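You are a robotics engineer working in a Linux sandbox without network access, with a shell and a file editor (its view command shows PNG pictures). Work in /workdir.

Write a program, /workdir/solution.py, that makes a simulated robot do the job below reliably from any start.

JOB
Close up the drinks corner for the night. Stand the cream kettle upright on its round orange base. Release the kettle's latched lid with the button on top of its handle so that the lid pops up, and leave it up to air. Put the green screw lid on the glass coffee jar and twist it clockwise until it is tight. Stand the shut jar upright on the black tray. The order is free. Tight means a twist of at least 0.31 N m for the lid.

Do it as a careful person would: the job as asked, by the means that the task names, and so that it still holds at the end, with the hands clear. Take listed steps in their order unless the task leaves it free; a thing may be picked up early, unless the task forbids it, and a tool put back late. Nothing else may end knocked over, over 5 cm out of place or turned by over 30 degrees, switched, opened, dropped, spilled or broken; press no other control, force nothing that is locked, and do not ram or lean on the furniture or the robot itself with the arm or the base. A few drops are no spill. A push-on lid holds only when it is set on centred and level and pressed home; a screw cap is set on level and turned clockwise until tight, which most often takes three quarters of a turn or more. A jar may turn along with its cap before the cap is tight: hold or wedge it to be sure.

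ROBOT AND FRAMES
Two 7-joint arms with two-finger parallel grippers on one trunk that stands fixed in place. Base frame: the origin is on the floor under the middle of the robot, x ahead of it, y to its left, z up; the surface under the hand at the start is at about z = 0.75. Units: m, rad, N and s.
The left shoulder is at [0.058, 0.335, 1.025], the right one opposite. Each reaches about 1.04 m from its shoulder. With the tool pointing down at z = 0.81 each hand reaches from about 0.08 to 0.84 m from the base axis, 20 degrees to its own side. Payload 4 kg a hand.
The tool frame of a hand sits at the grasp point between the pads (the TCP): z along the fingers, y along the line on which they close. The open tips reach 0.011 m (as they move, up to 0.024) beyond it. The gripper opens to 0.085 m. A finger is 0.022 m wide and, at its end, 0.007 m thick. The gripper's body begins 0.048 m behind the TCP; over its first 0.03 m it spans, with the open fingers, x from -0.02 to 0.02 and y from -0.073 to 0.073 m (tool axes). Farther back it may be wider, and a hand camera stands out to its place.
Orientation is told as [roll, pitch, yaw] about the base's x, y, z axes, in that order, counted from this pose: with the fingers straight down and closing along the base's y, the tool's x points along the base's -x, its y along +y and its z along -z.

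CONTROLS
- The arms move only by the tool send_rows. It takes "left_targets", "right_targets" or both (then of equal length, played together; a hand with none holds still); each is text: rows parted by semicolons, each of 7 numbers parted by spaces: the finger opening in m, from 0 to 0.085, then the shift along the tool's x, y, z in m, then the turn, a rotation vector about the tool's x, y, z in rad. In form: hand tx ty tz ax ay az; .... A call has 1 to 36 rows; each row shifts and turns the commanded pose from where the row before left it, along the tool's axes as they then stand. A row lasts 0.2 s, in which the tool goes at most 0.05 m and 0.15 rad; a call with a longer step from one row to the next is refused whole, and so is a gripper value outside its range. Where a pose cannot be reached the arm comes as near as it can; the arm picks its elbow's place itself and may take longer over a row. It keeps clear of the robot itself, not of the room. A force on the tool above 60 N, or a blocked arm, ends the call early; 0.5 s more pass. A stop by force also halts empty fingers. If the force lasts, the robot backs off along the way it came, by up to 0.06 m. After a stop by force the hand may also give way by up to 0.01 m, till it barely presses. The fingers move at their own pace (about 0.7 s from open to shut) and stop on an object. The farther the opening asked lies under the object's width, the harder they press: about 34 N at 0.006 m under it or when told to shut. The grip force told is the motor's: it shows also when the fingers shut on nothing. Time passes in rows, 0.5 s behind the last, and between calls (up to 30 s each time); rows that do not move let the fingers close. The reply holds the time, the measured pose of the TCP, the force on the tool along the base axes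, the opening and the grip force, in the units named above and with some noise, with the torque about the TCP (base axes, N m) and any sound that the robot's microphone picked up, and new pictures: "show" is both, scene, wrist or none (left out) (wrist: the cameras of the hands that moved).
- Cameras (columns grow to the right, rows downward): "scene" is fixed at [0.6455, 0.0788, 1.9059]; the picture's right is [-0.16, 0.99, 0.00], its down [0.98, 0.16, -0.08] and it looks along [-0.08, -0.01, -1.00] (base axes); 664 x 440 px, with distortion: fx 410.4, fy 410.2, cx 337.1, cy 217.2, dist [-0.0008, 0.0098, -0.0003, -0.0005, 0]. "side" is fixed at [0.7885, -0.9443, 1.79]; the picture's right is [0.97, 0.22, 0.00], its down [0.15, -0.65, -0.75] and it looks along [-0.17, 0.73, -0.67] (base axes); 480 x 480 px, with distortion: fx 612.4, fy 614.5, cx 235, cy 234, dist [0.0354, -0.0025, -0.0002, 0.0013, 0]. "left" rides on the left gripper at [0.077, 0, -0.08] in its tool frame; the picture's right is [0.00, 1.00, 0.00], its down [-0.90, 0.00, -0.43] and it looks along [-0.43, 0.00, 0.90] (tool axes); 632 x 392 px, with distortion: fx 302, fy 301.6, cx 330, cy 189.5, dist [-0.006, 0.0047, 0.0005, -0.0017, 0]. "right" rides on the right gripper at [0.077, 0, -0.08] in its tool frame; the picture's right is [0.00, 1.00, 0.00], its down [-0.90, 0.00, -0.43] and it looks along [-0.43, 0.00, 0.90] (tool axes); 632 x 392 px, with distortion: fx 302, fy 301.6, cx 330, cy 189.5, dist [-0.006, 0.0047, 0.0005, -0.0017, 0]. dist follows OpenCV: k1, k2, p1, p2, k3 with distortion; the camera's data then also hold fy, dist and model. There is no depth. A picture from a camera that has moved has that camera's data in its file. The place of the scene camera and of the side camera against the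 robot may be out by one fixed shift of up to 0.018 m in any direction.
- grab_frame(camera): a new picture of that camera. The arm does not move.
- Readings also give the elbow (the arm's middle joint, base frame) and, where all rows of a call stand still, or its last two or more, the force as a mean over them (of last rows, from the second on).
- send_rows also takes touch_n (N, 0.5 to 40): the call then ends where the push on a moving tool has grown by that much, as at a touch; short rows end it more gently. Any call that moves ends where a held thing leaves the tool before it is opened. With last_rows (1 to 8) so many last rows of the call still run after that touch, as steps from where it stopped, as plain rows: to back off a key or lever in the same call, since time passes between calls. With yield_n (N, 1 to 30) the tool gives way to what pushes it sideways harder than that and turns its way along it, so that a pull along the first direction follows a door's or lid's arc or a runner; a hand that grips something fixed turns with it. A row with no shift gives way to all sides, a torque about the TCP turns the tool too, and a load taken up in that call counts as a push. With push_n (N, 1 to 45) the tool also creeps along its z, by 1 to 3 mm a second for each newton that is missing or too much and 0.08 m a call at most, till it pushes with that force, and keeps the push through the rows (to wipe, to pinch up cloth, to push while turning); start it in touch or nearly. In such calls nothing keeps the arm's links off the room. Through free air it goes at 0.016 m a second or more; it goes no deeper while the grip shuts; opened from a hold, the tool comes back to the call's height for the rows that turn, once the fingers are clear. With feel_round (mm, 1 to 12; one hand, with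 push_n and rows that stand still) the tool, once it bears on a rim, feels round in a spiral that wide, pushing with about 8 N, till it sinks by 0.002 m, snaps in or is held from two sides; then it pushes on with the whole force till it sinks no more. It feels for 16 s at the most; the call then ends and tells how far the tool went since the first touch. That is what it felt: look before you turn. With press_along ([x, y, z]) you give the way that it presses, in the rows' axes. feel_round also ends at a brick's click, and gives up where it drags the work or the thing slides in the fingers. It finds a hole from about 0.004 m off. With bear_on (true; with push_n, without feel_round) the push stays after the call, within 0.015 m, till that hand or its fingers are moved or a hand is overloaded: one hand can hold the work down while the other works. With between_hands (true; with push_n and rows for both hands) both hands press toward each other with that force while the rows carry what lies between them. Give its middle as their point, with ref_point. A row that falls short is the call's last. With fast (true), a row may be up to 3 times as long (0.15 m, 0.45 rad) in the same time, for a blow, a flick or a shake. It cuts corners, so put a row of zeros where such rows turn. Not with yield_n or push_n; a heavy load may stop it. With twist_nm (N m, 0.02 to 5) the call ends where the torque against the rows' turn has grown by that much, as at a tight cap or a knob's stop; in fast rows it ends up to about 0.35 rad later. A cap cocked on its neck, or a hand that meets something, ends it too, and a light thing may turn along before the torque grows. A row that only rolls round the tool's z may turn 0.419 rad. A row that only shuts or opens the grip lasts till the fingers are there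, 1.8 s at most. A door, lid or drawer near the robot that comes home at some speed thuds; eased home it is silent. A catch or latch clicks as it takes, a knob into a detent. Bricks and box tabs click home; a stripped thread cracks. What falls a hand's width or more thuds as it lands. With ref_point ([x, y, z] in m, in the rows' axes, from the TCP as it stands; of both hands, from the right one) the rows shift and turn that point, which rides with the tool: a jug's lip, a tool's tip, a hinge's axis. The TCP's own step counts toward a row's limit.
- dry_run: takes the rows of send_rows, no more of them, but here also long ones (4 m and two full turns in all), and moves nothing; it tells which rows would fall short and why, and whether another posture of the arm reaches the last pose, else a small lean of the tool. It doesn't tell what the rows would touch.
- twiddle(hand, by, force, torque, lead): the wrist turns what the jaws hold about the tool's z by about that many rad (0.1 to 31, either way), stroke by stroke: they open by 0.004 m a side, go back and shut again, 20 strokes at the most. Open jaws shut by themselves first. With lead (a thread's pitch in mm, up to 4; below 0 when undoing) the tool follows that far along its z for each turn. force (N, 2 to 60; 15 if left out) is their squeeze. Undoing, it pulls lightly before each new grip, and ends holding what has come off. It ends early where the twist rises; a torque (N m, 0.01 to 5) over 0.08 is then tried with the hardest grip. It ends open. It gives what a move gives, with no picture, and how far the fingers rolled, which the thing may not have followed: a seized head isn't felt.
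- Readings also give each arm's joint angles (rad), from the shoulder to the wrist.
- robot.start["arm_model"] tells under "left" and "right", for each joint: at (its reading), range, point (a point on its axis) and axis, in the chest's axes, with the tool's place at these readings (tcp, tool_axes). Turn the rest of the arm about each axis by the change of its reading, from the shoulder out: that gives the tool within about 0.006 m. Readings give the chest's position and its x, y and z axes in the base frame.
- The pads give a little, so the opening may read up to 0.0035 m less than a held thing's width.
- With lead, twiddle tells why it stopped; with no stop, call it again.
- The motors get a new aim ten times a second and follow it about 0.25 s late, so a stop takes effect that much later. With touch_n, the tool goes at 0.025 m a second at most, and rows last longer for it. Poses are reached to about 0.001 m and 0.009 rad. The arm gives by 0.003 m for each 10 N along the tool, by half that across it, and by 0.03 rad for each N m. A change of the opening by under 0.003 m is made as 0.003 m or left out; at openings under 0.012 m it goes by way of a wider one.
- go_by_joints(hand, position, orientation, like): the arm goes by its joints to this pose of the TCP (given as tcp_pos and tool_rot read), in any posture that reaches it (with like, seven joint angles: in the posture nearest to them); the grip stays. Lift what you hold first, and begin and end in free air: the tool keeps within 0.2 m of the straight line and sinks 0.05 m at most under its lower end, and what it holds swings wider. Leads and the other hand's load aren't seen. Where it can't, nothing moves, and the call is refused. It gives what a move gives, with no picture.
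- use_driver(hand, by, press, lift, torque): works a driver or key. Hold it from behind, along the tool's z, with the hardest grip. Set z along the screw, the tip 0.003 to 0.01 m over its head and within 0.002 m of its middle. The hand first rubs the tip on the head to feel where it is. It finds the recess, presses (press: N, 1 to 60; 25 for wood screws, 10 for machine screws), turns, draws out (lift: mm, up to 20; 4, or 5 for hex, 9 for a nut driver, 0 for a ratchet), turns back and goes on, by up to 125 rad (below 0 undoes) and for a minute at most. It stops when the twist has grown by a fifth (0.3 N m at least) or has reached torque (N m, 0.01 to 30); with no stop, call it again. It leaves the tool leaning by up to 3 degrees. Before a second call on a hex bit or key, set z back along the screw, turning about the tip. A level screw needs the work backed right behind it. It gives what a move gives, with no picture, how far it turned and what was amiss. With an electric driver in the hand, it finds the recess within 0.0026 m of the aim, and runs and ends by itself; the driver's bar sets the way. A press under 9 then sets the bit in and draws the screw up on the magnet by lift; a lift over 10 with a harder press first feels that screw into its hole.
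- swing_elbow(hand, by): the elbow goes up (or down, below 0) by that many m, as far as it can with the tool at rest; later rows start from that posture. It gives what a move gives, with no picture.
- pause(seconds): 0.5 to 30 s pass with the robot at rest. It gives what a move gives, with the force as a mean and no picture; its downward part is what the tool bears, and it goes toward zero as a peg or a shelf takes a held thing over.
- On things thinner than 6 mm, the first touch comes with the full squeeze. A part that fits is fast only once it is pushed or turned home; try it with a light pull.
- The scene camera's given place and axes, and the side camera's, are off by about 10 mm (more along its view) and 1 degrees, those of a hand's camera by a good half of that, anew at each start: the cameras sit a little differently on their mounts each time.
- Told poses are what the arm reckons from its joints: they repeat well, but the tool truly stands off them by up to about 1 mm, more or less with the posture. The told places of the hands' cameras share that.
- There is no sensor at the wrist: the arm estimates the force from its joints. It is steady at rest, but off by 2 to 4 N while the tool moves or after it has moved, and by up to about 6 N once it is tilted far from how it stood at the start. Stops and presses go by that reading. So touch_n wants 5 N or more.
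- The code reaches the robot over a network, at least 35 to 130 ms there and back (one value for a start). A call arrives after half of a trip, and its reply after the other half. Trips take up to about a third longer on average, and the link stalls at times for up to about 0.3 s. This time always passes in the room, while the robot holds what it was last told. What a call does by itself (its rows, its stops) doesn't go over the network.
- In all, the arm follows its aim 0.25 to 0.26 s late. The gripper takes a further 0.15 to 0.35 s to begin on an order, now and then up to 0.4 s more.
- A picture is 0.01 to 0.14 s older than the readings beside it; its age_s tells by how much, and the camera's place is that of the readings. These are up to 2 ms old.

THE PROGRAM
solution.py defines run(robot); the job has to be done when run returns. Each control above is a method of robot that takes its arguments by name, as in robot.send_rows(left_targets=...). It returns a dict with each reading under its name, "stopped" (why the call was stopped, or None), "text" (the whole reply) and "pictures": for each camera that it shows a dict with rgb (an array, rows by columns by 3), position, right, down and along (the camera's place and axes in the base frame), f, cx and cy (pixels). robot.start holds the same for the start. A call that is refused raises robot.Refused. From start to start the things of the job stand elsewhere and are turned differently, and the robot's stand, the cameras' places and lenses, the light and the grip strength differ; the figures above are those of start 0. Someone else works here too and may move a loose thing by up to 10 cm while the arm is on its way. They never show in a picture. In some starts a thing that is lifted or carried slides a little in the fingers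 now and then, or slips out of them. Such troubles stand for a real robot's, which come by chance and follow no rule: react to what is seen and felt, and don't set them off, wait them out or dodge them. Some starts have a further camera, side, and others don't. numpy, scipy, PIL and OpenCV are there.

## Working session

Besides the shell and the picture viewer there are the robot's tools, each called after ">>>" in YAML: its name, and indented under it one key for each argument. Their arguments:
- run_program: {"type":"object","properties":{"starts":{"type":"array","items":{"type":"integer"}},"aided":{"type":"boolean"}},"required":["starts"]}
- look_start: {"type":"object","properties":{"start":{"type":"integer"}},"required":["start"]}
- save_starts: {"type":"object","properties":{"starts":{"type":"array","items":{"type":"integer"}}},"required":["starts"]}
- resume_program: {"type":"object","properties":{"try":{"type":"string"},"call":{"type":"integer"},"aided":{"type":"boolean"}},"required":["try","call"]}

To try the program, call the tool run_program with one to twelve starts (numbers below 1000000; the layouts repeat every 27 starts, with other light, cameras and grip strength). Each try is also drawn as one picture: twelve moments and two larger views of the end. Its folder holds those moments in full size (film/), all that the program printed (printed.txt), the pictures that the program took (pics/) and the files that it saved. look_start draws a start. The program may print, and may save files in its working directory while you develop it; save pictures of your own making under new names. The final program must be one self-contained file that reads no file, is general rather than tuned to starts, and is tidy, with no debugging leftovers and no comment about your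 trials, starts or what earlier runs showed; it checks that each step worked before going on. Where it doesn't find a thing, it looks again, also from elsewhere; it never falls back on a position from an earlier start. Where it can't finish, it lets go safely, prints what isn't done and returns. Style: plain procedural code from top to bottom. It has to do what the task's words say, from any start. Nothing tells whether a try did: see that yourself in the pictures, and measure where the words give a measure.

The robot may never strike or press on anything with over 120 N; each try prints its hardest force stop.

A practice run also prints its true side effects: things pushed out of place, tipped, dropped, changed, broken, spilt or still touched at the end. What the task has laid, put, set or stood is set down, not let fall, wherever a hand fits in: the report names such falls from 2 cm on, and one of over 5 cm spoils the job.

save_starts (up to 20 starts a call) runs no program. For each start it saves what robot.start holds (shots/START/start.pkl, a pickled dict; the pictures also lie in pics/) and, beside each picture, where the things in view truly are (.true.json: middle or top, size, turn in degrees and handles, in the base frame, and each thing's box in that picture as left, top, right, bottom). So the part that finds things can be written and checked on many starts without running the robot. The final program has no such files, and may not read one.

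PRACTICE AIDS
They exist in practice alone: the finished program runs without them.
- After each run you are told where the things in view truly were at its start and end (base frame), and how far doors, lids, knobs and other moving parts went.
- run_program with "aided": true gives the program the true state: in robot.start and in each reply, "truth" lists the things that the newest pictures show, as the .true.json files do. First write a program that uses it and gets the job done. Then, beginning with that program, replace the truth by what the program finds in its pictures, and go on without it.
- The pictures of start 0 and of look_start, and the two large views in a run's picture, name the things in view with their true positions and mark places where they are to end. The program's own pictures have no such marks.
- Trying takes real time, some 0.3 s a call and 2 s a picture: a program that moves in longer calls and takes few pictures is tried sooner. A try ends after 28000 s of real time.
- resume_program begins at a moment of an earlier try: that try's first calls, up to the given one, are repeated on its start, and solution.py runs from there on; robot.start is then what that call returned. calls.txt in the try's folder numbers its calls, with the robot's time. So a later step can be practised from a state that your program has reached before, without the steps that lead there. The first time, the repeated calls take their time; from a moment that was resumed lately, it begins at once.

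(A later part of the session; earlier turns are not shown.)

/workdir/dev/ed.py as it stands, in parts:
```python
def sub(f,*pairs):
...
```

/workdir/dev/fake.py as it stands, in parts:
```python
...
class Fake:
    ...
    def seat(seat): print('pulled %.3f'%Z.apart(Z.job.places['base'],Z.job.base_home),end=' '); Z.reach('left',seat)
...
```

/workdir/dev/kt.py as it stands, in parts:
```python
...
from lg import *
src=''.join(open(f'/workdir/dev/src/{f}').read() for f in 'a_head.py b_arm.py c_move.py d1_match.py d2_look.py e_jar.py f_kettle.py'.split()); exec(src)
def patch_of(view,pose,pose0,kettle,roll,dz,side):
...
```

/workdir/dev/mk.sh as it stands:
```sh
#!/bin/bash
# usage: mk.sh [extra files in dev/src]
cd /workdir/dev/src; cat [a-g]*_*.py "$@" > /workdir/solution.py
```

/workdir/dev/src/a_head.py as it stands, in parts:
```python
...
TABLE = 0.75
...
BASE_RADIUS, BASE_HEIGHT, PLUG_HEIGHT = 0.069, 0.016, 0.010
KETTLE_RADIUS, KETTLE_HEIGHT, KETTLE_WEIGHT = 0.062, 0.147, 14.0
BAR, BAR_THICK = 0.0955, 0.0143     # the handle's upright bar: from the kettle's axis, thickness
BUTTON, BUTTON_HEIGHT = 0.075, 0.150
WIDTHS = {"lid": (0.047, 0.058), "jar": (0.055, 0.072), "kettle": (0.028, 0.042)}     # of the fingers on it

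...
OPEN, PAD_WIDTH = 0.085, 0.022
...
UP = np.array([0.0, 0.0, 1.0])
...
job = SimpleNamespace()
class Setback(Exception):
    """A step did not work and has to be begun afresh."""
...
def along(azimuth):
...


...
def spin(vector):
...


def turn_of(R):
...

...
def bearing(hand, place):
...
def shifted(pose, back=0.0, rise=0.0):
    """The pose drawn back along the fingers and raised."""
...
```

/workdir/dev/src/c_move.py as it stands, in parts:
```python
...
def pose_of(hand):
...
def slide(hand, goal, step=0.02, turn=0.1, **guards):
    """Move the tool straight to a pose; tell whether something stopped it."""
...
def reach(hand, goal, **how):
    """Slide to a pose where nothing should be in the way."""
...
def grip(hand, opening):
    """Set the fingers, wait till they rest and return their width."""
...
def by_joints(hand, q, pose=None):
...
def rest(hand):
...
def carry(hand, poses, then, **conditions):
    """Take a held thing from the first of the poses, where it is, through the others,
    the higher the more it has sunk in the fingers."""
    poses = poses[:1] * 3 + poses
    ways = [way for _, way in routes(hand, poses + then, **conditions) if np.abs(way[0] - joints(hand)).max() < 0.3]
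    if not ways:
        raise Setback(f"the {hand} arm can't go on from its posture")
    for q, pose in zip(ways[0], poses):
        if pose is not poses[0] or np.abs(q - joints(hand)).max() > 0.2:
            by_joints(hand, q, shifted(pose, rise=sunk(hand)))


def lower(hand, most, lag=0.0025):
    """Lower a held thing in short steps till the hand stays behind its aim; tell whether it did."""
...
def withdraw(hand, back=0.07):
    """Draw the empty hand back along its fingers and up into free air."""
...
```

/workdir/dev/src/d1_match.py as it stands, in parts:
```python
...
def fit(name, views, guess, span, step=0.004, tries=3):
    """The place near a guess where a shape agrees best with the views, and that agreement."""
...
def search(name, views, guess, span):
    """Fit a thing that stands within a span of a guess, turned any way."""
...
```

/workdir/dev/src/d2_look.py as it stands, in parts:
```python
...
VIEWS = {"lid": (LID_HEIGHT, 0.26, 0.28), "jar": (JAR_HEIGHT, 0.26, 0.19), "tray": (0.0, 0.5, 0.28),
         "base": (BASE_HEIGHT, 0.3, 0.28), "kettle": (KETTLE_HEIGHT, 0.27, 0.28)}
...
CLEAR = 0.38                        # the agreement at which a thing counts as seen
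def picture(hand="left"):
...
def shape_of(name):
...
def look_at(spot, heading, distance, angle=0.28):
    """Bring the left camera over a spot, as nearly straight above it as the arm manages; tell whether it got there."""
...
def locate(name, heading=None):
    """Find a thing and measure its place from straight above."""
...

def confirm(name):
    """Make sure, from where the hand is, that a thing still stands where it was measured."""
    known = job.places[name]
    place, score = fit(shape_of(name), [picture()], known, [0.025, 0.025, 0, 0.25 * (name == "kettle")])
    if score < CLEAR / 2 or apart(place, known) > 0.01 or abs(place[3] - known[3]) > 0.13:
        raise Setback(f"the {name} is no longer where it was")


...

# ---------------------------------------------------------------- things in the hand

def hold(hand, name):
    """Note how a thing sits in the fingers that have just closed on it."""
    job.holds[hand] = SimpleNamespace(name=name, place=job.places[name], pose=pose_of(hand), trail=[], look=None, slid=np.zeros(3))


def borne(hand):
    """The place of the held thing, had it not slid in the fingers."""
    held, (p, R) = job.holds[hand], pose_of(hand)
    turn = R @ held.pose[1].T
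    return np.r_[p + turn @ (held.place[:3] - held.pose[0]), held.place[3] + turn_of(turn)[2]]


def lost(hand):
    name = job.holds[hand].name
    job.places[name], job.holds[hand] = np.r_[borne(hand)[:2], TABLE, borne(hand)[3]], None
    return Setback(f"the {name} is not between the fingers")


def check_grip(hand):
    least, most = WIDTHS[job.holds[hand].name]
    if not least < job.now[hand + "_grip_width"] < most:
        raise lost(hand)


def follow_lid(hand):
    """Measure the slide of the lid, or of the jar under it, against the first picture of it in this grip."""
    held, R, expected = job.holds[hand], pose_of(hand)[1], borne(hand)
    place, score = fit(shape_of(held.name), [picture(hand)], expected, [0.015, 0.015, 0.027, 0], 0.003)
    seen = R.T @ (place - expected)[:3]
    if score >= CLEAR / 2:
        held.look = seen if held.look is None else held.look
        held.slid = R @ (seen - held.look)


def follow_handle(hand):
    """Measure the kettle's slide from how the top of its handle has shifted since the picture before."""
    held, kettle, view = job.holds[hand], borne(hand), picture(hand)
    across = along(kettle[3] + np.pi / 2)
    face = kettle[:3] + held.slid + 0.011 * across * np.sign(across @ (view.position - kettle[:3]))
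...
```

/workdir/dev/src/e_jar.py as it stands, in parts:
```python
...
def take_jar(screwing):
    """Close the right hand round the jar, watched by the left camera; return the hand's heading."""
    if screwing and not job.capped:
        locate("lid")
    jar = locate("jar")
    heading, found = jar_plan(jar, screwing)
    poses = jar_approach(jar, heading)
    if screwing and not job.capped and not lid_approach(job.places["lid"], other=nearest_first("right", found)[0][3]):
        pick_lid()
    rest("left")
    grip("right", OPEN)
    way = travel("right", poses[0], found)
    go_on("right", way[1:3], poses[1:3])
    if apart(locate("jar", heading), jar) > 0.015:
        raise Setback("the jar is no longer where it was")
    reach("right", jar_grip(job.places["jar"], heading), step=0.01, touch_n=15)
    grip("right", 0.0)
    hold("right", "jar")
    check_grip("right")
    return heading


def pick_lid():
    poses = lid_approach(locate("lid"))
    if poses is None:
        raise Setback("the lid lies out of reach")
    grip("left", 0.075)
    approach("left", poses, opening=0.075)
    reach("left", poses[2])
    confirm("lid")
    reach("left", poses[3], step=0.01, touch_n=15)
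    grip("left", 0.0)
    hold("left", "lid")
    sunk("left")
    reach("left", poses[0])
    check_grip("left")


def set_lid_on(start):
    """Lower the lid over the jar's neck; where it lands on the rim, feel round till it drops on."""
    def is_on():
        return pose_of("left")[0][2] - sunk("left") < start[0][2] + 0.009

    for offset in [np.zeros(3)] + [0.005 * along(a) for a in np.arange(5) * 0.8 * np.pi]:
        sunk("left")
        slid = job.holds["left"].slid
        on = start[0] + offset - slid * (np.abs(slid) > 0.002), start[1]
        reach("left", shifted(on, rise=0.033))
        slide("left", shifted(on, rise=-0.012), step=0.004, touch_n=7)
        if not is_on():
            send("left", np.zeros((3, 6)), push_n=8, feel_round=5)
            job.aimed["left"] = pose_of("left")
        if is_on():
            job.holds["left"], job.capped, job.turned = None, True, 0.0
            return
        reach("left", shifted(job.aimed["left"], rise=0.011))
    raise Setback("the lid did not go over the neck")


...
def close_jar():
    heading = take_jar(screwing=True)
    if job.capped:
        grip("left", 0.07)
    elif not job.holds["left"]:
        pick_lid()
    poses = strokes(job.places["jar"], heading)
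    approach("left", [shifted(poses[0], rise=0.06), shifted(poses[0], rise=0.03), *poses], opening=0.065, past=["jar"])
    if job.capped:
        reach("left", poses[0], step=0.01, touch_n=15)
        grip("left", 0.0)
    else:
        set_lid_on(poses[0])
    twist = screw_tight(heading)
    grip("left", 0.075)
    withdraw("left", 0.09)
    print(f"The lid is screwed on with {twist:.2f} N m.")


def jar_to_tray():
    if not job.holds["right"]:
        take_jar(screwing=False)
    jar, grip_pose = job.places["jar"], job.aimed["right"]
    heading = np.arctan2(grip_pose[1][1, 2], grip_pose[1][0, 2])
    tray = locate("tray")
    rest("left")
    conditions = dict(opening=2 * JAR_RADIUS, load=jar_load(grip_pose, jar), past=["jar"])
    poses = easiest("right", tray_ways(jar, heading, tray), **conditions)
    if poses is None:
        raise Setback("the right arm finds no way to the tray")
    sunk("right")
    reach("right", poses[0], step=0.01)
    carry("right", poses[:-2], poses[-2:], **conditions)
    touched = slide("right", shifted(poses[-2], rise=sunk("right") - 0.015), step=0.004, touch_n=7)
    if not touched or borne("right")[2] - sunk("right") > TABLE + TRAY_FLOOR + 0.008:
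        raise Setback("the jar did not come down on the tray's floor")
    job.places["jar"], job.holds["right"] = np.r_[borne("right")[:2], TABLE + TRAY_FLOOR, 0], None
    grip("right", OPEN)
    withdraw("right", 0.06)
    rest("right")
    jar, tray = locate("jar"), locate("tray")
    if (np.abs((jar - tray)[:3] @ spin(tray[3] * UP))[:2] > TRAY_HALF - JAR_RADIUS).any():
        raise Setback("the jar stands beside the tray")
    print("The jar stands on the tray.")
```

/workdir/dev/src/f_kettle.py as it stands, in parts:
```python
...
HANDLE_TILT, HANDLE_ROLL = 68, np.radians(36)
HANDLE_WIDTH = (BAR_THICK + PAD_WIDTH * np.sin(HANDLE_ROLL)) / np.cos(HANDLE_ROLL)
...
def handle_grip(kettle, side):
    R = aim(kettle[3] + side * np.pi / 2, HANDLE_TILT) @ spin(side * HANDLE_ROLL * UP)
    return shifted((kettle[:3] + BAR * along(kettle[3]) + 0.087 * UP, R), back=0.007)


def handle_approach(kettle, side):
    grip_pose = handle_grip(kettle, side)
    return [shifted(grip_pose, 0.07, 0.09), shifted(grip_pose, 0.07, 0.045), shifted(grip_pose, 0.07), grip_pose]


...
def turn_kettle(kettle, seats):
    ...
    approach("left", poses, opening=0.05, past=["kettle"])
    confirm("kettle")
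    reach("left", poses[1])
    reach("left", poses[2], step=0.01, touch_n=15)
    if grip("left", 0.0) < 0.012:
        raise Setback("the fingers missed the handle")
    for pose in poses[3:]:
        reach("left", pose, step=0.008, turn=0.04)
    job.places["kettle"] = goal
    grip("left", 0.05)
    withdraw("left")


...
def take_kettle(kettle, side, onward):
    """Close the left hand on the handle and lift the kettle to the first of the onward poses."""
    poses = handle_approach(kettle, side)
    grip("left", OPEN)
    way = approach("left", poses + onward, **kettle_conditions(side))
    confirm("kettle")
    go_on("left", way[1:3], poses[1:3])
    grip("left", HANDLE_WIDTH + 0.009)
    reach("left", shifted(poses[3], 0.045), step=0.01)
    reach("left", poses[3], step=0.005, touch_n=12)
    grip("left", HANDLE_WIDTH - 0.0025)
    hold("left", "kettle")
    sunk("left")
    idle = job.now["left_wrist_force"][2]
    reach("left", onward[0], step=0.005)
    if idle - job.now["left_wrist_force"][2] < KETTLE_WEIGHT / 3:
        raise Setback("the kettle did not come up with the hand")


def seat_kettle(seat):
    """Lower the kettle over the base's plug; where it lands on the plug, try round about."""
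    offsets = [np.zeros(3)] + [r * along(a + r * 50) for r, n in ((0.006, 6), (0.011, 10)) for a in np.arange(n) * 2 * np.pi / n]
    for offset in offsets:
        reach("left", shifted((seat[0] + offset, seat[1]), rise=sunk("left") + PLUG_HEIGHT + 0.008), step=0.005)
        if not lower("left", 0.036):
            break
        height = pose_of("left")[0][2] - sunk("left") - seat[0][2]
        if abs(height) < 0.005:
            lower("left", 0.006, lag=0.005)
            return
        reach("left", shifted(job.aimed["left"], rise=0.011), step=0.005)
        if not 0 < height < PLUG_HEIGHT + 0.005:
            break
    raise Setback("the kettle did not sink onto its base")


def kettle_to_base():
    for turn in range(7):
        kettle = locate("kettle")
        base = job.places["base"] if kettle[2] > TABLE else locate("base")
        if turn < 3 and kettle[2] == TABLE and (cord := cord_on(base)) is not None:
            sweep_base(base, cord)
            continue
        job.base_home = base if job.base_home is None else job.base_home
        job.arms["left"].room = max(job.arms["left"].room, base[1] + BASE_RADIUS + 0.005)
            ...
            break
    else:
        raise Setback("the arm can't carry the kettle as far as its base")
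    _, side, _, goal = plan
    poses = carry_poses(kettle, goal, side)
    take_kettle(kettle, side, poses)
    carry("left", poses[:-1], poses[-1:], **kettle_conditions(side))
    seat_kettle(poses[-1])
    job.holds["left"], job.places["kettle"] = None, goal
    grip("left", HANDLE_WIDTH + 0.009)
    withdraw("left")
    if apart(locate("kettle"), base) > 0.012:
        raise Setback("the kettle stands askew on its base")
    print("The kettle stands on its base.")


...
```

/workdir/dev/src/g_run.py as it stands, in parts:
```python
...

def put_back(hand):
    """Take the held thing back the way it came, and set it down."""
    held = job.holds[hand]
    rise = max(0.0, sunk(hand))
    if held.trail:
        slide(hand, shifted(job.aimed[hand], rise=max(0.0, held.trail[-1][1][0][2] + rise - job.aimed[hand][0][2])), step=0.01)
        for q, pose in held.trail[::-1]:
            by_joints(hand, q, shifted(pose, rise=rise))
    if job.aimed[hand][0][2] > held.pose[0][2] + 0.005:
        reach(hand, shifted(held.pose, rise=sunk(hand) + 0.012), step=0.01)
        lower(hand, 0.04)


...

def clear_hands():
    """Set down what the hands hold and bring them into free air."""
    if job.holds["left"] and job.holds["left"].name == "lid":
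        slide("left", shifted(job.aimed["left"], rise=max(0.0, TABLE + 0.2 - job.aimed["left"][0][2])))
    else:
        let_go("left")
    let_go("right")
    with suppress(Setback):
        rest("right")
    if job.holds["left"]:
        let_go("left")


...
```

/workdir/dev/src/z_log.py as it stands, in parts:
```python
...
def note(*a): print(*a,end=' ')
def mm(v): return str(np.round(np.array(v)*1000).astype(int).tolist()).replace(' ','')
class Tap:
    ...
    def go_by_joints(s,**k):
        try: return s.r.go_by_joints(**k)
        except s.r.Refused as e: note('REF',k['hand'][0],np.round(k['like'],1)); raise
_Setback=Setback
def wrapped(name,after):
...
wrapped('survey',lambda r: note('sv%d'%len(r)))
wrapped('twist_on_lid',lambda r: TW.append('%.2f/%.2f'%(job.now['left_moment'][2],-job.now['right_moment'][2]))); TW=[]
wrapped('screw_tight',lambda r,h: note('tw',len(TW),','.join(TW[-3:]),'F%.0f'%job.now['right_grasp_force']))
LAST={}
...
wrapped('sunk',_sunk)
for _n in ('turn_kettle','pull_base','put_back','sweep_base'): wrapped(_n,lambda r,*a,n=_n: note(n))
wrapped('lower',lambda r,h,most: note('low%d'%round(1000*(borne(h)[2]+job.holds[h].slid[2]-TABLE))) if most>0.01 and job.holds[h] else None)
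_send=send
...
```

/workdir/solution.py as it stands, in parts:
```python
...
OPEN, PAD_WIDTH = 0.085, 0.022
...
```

```bash
cd /workdir; cp -r dev/src dev/src_v1; cat dev/ed.py; python - <<'E'
import sys; sys.path.insert(0,'dev')
from ed import sub
import re
s=open('dev/src/d2_look.py').read()
i=s.index('# ---------------------------------------------------------------- things in the hand')
s=s[:i]+'''# ---------------------------------------------------------------- things in the hand

def hold(hand, name):
    """Note how a thing sits in the fingers that have just closed on it."""
    job.holds[hand] = SimpleNamespace(name=name, place=job.places[name], pose=pose_of(hand), trail=[], look=None, slid=np.zeros(3))


def borne(hand):
    """The place of the held thing, had it not slid in the fingers."""
    held, (p, R) = job.holds[hand], pose_of(hand)
    turn = R @ held.pose[1].T
    return np.r_[p + turn @ (held.place[:3] - held.pose[0]), held.place[3] + turn_of(turn)[2]]


def check_grip(hand, strict=True):
    """Make sure that the hand still has its thing and, if strict, that this sits in the fingers as it should."""
    name, width = job.holds[hand].name, job.now[hand + "_grip_width"]
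    slack = job.now[hand + "_grasp_force"] < 5 and job.now[hand + "_wrist_force"][2] > -KETTLE_WEIGHT / 2
    if slack or width < 0.008:
        job.places[name], job.holds[hand] = np.r_[borne(hand)[:2], TABLE, borne(hand)[3]], None
        raise Setback(f"the {name} is not between the fingers")
    if strict and not WIDTHS[name][0] < width < WIDTHS[name][1]:
        raise Setback(f"the {name} sits askew in the fingers")


def sunk(hand):
    """How far the lid, or the jar under it, has sunk in the fingers since the first picture of it in this grip."""
    held, R, expected = job.holds[hand], pose_of(hand)[1], borne(hand)
    place, score = fit(shape_of(held.name), [picture(hand)], expected, [0.015, 0.015, 0.027, 0], 0.003)
    seen = R.T @ (place - expected)[:3]
    if score >= CLEAR / 2:
        held.look = seen if held.look is None else held.look
        held.slid = R @ (seen - held.look)
    return -held.slid[2]


def trimmed(hand, pose, strict=True):
    """The pose that makes up for how the held thing has given way: the kettle tips, which spreads the fingers."""
    check_grip(hand, strict)
    if job.holds[hand].name != "kettle":
        return shifted(pose, rise=sunk(hand))
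    tipped = (job.now[hand + "_grip_width"] - HANDLE_WIDTH + 0.001) / HANDLE_LEVER
    return pose[0], pose[1] @ spin(-np.sign(pose[1][2, 1]) * tipped * UP)


'''
open('dev/src/d2_look.py','w').write(s)
sub('a_head.py',('''WIDTHS = {"lid": (0.047, 0.058), "jar": (0.055, 0.072), "kettle": (0.028, 0.042)}''','''WIDTHS = {"lid": (0.047, 0.058), "jar": (0.055, 0.072), "kettle": (0.028, 0.043)}'''))
sub('c_move.py',('''    """Take a held thing from the first of the poses, where it is, through the others,
    the higher the more it has sunk in the fingers."""''','''    """Take a held thing from the first of the poses, where it is, through the others."""'''),
('by_joints(hand, q, shifted(pose, rise=sunk(hand)))','by_joints(hand, q, trimmed(hand, pose))'))
sub('f_kettle.py',('''CARRY = ''','''HANDLE_LEVER = (PAD_WIDTH + HANDLE_WIDTH * np.tan(HANDLE_ROLL))
HOOK = 0.005                        # the rise that brings the inner finger up under the top of the loop
CARRY = '''),
('''    return shifted((kettle[:3] + BAR * along(kettle[3]) + 0.087 * UP, R), back=0.007)''','''    return shifted((kettle[:3] + BAR * along(kettle[3]) + 0.092 * UP, R), back=0.005)'''),
('''    return [shifted(grip_pose, 0.07, 0.09), shifted(grip_pose, 0.07, 0.045), shifted(grip_pose, 0.07), grip_pose]''',
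 '''    return [shifted(grip_pose, 0.07, 0.085), shifted(grip_pose, 0.07, 0.04), shifted(grip_pose, 0.07, -HOOK), grip_pose]'''),
('''    reach("left", shifted(poses[3], 0.045), step=0.01)
    reach("left", poses[3], step=0.005, touch_n=12)
    grip("left", HANDLE_WIDTH - 0.0025)
    hold("left", "kettle")
    sunk("left")
    idle = job.now["left_wrist_force"][2]
    reach("left", onward[0], step=0.005)
''','''    reach("left", shifted(poses[3], 0.045, -HOOK), step=0.01)
    reach("left", shifted(poses[3], rise=-HOOK), step=0.005, touch_n=12)
    reach("left", poses[3])
    grip("left", HANDLE_WIDTH - 0.0025)
    hold("left", "kettle")
    idle = job.now["left_wrist_force"][2]
    reach("left", onward[0], step=0.005)
'''),
('''        reach("left", shifted((seat[0] + offset, seat[1]), rise=sunk("left") + PLUG_HEIGHT + 0.008), step=0.005)
        if not lower("left", 0.036):
            break
        height = pose_of("left")[0][2] - sunk("left") - seat[0][2]
        if abs(height) < 0.005:
            lower("left", 0.006, lag=0.005)
            return
        reach("left", shifted(job.aimed["left"], rise=0.011), step=0.005)
        if not 0 < height < PLUG_HEIGHT + 0.005:
            break
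''','''        reach("left", trimmed("left", (seat[0] + offset + (PLUG_HEIGHT + 0.009) * UP, seat[1])), step=0.005)
        if not lower("left", 0.036):
            break
        height = pose_of("left")[0][2] - seat[0][2]
        if -0.005 < height < 0.006:
            return
        reach("left", shifted(job.aimed["left"], rise=0.011), step=0.005)
        if height < 0:
            break
'''),
('''    job.holds["left"], job.places["kettle"] = None, goal
    grip("left", HANDLE_WIDTH + 0.009)
    withdraw("left")
''','''    job.places["kettle"] = goal
    unhook()
'''),
('''def kettle_to_base():''','''def unhook():
    """Let the kettle's whole weight down, open the fingers and draw them out of the handle."""
    lower("left", 0.012, lag=0.005)
    standing, job.holds["left"] = pose_of("left"), None
    grip("left", job.now["left_grip_width"] + 0.009)
    slide("left", shifted(standing, rise=-HOOK))
    withdraw("left")


def kettle_to_base():'''))
sub('e_jar.py',('job.holds["left"], job.capped, job.turned = None, True, 0.0','job.holds["left"], job.capped = None, True'),
('''    hold("left", "lid")
    sunk("left")
''','''    hold("left", "lid")
    check_grip("left")
    sunk("left")
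'''),
('''        sunk("left")
        slid = job''','''        check_grip("left")
        sunk("left")
        slid = job'''),
('''    touched = slide("right", shifted(poses[-2], rise=sunk("right") - 0.015), step=0.004, touch_n=7)
''','''    touched = slide("right", shifted(trimmed("right", poses[-2]), rise=-0.015), step=0.004, touch_n=7)
    check_grip("right")
'''),
('''    heading = take_jar(screwing=True)
''','''    heading = take_jar(screwing=True)
'''),
('''    if screwing and not job.capped:
        locate("lid")
    jar = locate("jar")
''','''    locate("tray")
    if screwing and not job.capped:
        locate("lid")
    jar = locate("jar")
'''),
('''    tray = locate("tray")
    rest("left")
    conditions''','''    tray = glance("tray")
    rest("left")
    conditions'''))
sub('d2_look.py',('''def confirm(name):''','''def glance(name):
    """Take one more look at a thing that the other arm may be hiding; if so, it keeps the place last measured."""
    known, (height, distance, angle) = job.places[name], VIEWS[name]
    if look_at(known[:3] + height * UP, bearing("left", known) / 2, distance, angle):
        place, score = search(name, [picture()], known, 0.12)
        if score >= CLEAR:
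            job.places[name] = place
    return job.places[name]


def confirm(name):'''))
sub('g_run.py',('''    held = job.holds[hand]
    rise = max(0.0, sunk(hand))
    if held.trail:
        slide(hand, shifted(job.aimed[hand], rise=max(0.0, held.trail[-1][1][0][2] + rise - job.aimed[hand][0][2])), step=0.01)
        for q, pose in held.trail[::-1]:
            by_joints(hand, q, shifted(pose, rise=rise))
    if job.aimed[hand][0][2] > held.pose[0][2] + 0.005:
        reach(hand, shifted(held.pose, rise=sunk(hand) + 0.012), step=0.01)
        lower(hand, 0.04)
''','''    held = job.holds[hand]
    if held.trail:
        slide(hand, shifted(job.aimed[hand], rise=max(0.0, held.trail[-1][1][0][2] - job.aimed[hand][0][2])), step=0.01)
        for q, pose in held.trail[::-1]:
            by_joints(hand, q, trimmed(hand, pose, strict=False))
    if job.aimed[hand][0][2] > held.pose[0][2] + 0.005:
        reach(hand, trimmed(hand, shifted(held.pose, rise=0.015), strict=False), step=0.01)
        lower(hand, 0.04)
'''))
E
```

```text
def sub(f,*pairs):
    s=open('/workdir/dev/src/'+f).read()
    for a,b in pairs:
        assert s.count(a)==1,(f,s.count(a),a); s=s.replace(a,b)
    open('/workdir/dev/src/'+f,'w').write(s)
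```

```bash
cd /workdir; python - <<'E'
s=open('dev/src/g_run.py').read()
i=s.index('def put_back(hand)'); j=s.index('def clear_hands')
s=s[:i]+'''def retrace(hand):
    """Take the held thing back the way it came, to just over where it stood."""
    held = job.holds[hand]
    if held.trail:
        slide(hand, shifted(job.aimed[hand], rise=max(0.0, held.trail[-1][1][0][2] - job.aimed[hand][0][2])), step=0.01)
        for q, pose in held.trail[::-1]:
            by_joints(hand, q, trimmed(hand, pose, strict=False))
    if job.aimed[hand][0][2] > held.pose[0][2] + 0.005:
        reach(hand, trimmed(hand, shifted(held.pose, rise=0.015), strict=False), step=0.01)


def let_go(hand):
    """Set down what the hand holds, if possible where it was taken, and draw the hand back."""
    with suppress(Setback, job.robot.Refused):
        if job.holds[hand]:
            retrace(hand)
    with suppress(Setback):
        if held := job.holds[hand]:
            lower(hand, job.aimed[hand][0][2] - held.pose[0][2] + 0.025)
            if held.name == "kettle":
                return unhook()
    job.holds[hand] = None
    grip(hand, min(OPEN, job.now[hand + "_grip_width"] + (0.02 if hand == "right" else 0.012)))
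    if job.aimed[hand][0][2] < TABLE + 0.19:
        withdraw(hand)


'''+s[j:]
open('dev/src/g_run.py','w').write(s)
import sys; sys.path.insert(0,'dev')
from ed import sub
sub('z_log.py',("'put_back'","'retrace'"),
("wrapped('twist_on_lid',lambda r: TW.append('%.2f/%.2f'%(job.now['left_moment'][2],-job.now['right_moment'][2]))); TW=[]",
 '''TW=[]
def _tw(r):
    R=pose_of('left')[1]; f=sys._getframe(2)
    TW.append((round(np.degrees(np.arctan2(R[1,1],R[0,1])),1),job.now['left_moment'][2],-job.now['right_moment'][2],round(pose_of('left')[0][2],4),job.now['left_grasp_force'],job.now['right_grasp_force'],job.now['left_grip_width'],f.f_lineno,job.now['clock']))
    pickle.dump(TW,open('tw.pkl','wb'))
wrapped('twist_on_lid',_tw)
def _turned():
    d=(np.diff([t[0] for t in TW])+180)%360-180; return -d[d<20].sum()
def _kt(tag):
    if TRUTH:
        picture('left'); T=TRUTH; k=T['electric kettle']; y=np.radians(k['yaw']); b,s=(np.array(T[n]['centre']) for n in ('kettle lid button','kettle switch'))
        c=s-0.062*along(y)-T['kettle base'].get('centre',T['kettle base'].get('top'))
        note(tag,'w%.1f'%(1000*job.now['left_grip_width']),'tilt%.1f'%np.degrees(np.array(T['kettle lid button']['axis'])@along(y)),'off',mm([c@along(y),c@along(y+np.pi/2),s[2]-0.765-(pose_of('left')[0][2]-TABLE-0.092)]))
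_lower=lower
def lower(hand,most,**k):
    if most==0.036: _kt('K')
    return _lower(hand,most,**k)'''),
("note('tw',len(TW),','.join(TW[-3:]),'F%.0f'%job.now['right_grasp_force'])","note('turned%d'%_turned(),'F%.0f/%.0f'%(job.now['left_grasp_force'],job.now['right_grasp_force']))"),
("wrapped('lower',lambda r,h,most: note('low%d'%round(1000*(borne(h)[2]+job.holds[h].slid[2]-TABLE))) if most>0.01 and job.holds[h] else None)",
 "wrapped('lower',lambda r,h,most: note('low%d'%round(1000*(pose_of(h)[0][2]-job.holds[h].pose[0][2])),'w%.1f'%(1000*job.now[h+'_grip_width'])) if most>0.02 and job.holds[h] else None)"),
("note('REF',k['hand'][0],np.round(k['like'],1))","note('REF')"))
E
dev/mk.sh z_log.py; python -c "
import ast;ast.parse(open('solution.py').read())"; sed -n 1,200p dev/fake.py | cut -c1-200
```

```text
"""Kinematic stand-in to test planning on all layouts."""
import sys,pickle,time,traceback,numpy as np
sys.path.insert(0,'/workdir')
import solution as Z
LAY=pickle.load(open('/workdir/tmp/lay.pkl','rb'))
class Fake:
    class Refused(Exception): pass
    def __init__(s,n,lay=None):
        s.start=pickle.load(open(f'/workdir/shots/{n}/start.pkl','rb')); s.st=dict(s.start); s.L=lay or LAY[n%27]
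        s.arm={h:Z.model_arm(s.start,h) for h in Z.OTHER}; s.q={h:np.array(s.start[h+'_joint angles']) for h in Z.OTHER}; s.turn=0; s.t=0; s.calls=0; s.worst=9; s.sing=9
    def out(s,stopped=None):
        s.calls+=1; r=dict(s.st); r['stopped']=stopped; r['clock']=s.t
        for h in Z.OTHER:
            p,R,_,_=Z.chain(s.arm[h],s.q[h]); r[h+'_tcp_pos']=p[0]; r[h+'_tool_rot']=Z.Rotation.from_matrix(R[0]@Z.DOWN).as_euler('xyz'); r[h+'_joint angles']=s.q[h]
        return r
    def ik(s,h,q,p,R):
        for _ in range(4):
            tp,tR,P,W=Z.chain(s.arm[h],q); J=np.concatenate([np.cross(W[0],tp[0]-P[0]),W[0]],1).T
            e=np.r_[p-tp[0],Z.turn_of(R@tR[0].T)]; q=q+J.T@np.linalg.solve(J@J.T+1e-5*np.eye(6),e)
        return q
    def go_by_joints(s,hand,position,orientation,like):
        q=s.ik(hand,np.array(like),np.array(position),Z.Rotation.from_euler('xyz',orientation).as_matrix()@Z.DOWN); s.t+=0.7+2.5*np.abs(q-s.q[hand]).max(); s.q[hand]=q; return s.out()
    def send_rows(s,**k):
        h='left' if 'left_targets' in k else 'right'; p,R=(v[0] for v in Z.chain(s.arm[h],s.q[h])[:2]); stop=None
        for row in k[h+'_targets'].split(';'):
            v=np.array(row.split(),float); assert np.linalg.norm(v[1:4])<=0.05 and np.linalg.norm(v[4:])<=0.15
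            if h=='left' and v[0]==0 and Z.job.holds['right'] and p[2]<0.875: s.turn+=v[6]
            if 'twist_nm' in k and s.turn>4.8: stop='twist'; break
            if k.get('touch_n')==7 and h=='right' and Z.borne(h)[2]+p[2]-Z.pose_of(h)[0][2]<0.757: break
            p=p+R@v[1:4]; R=R@Z.spin(v[4:]); s.q[h]=s.ik(h,s.q[h],p,R); s.t+=0.2
            q=s.q[h]; sl=np.minimum(q-s.arm[h].range[:,0],s.arm[h].range[:,1]-q).min()
            if sl<0.04 or abs(q[5])<0.12: print('!row',h,sys._getframe(3).f_code.co_name,sys._getframe(4).f_code.co_name,np.round(q,2),end=' ')
        held=Z.job.holds[h] and Z.job.holds[h].name; w=v[0]
        if held=='lid' or (w==0 and h=='left' and p[2]<0.87 and Z.job.lid_stage): w=max(w,0.053)
        elif h=='right': w=max(w,0.064)
        elif w==0: w=0.02
        s.st[h+'_grip_width']=w; s.st[h+'_grasp_force']=20
        s.st['left_wrist_force']=[0,0,-14*(held=='kettle')]
        if k.get('touch_n')==7: stop='touch'
        return s.out(stop)
    def grab_frame(s,camera): return {}
def patch(F):
    Z.job.lid_stage=True
    def stock():
        print('sv',len(Z.survey()),end=' ')
        for n in Z.VIEWS: v=F.L[n]; Z.job.places[n]=np.r_[v[:2],0.75,v[2] if len(v)>2 else 0]
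        Z.locate('jar')
    Z.take_stock=stock; Z.picture=lambda hand='left': None; Z.search=lambda n,v,g,s: (g,1.0); Z.confirm=lambda n: None
    Z.mount_error=lambda v,l: (print('cal',len(v),end=' '),(np.zeros(6),0))[1]; Z.sunk=lambda h: 0.0; Z.lid_is_up=lambda k: True
    def seat(seat): print('pulled %.3f'%Z.apart(Z.job.places['base'],Z.job.base_home),end=' '); Z.reach('left',seat)
    Z.seat_kettle=seat; Z.twist_on_lid=lambda: max(0,F.turn-4.6)*5
    def attempt(step):
        try: step()
        except Z.Setback as e: print('FAIL %s @ %s'%(e,[f.name for f in traceback.extract_tb(e.__traceback__)][1:]),end=' '); raise
        return True
    Z.attempt=attempt
for n in ('turn_kettle','pull_base'):
    def g(*a,f=getattr(Z,n),n=n): print(n,end=' '); return f(*a)
    setattr(Z,n,g)
if __name__=='__main__':
  import io,contextlib,re
  for n in (map(int,sys.argv[1].split(',')) if len(sys.argv)>1 else range(27)):
    F=Fake(n); patch(F); t=time.time(); o=io.StringIO()
    with contextlib.suppress(Z.Setback), contextlib.redirect_stdout(o): Z.run(F)
    print(n,'%ds %d calls cpu %.0f'%(F.t,F.calls,time.time()-t),re.sub(r'The .*\n','',o.getvalue()).replace('\n',' ')[:300],flush=True)
```

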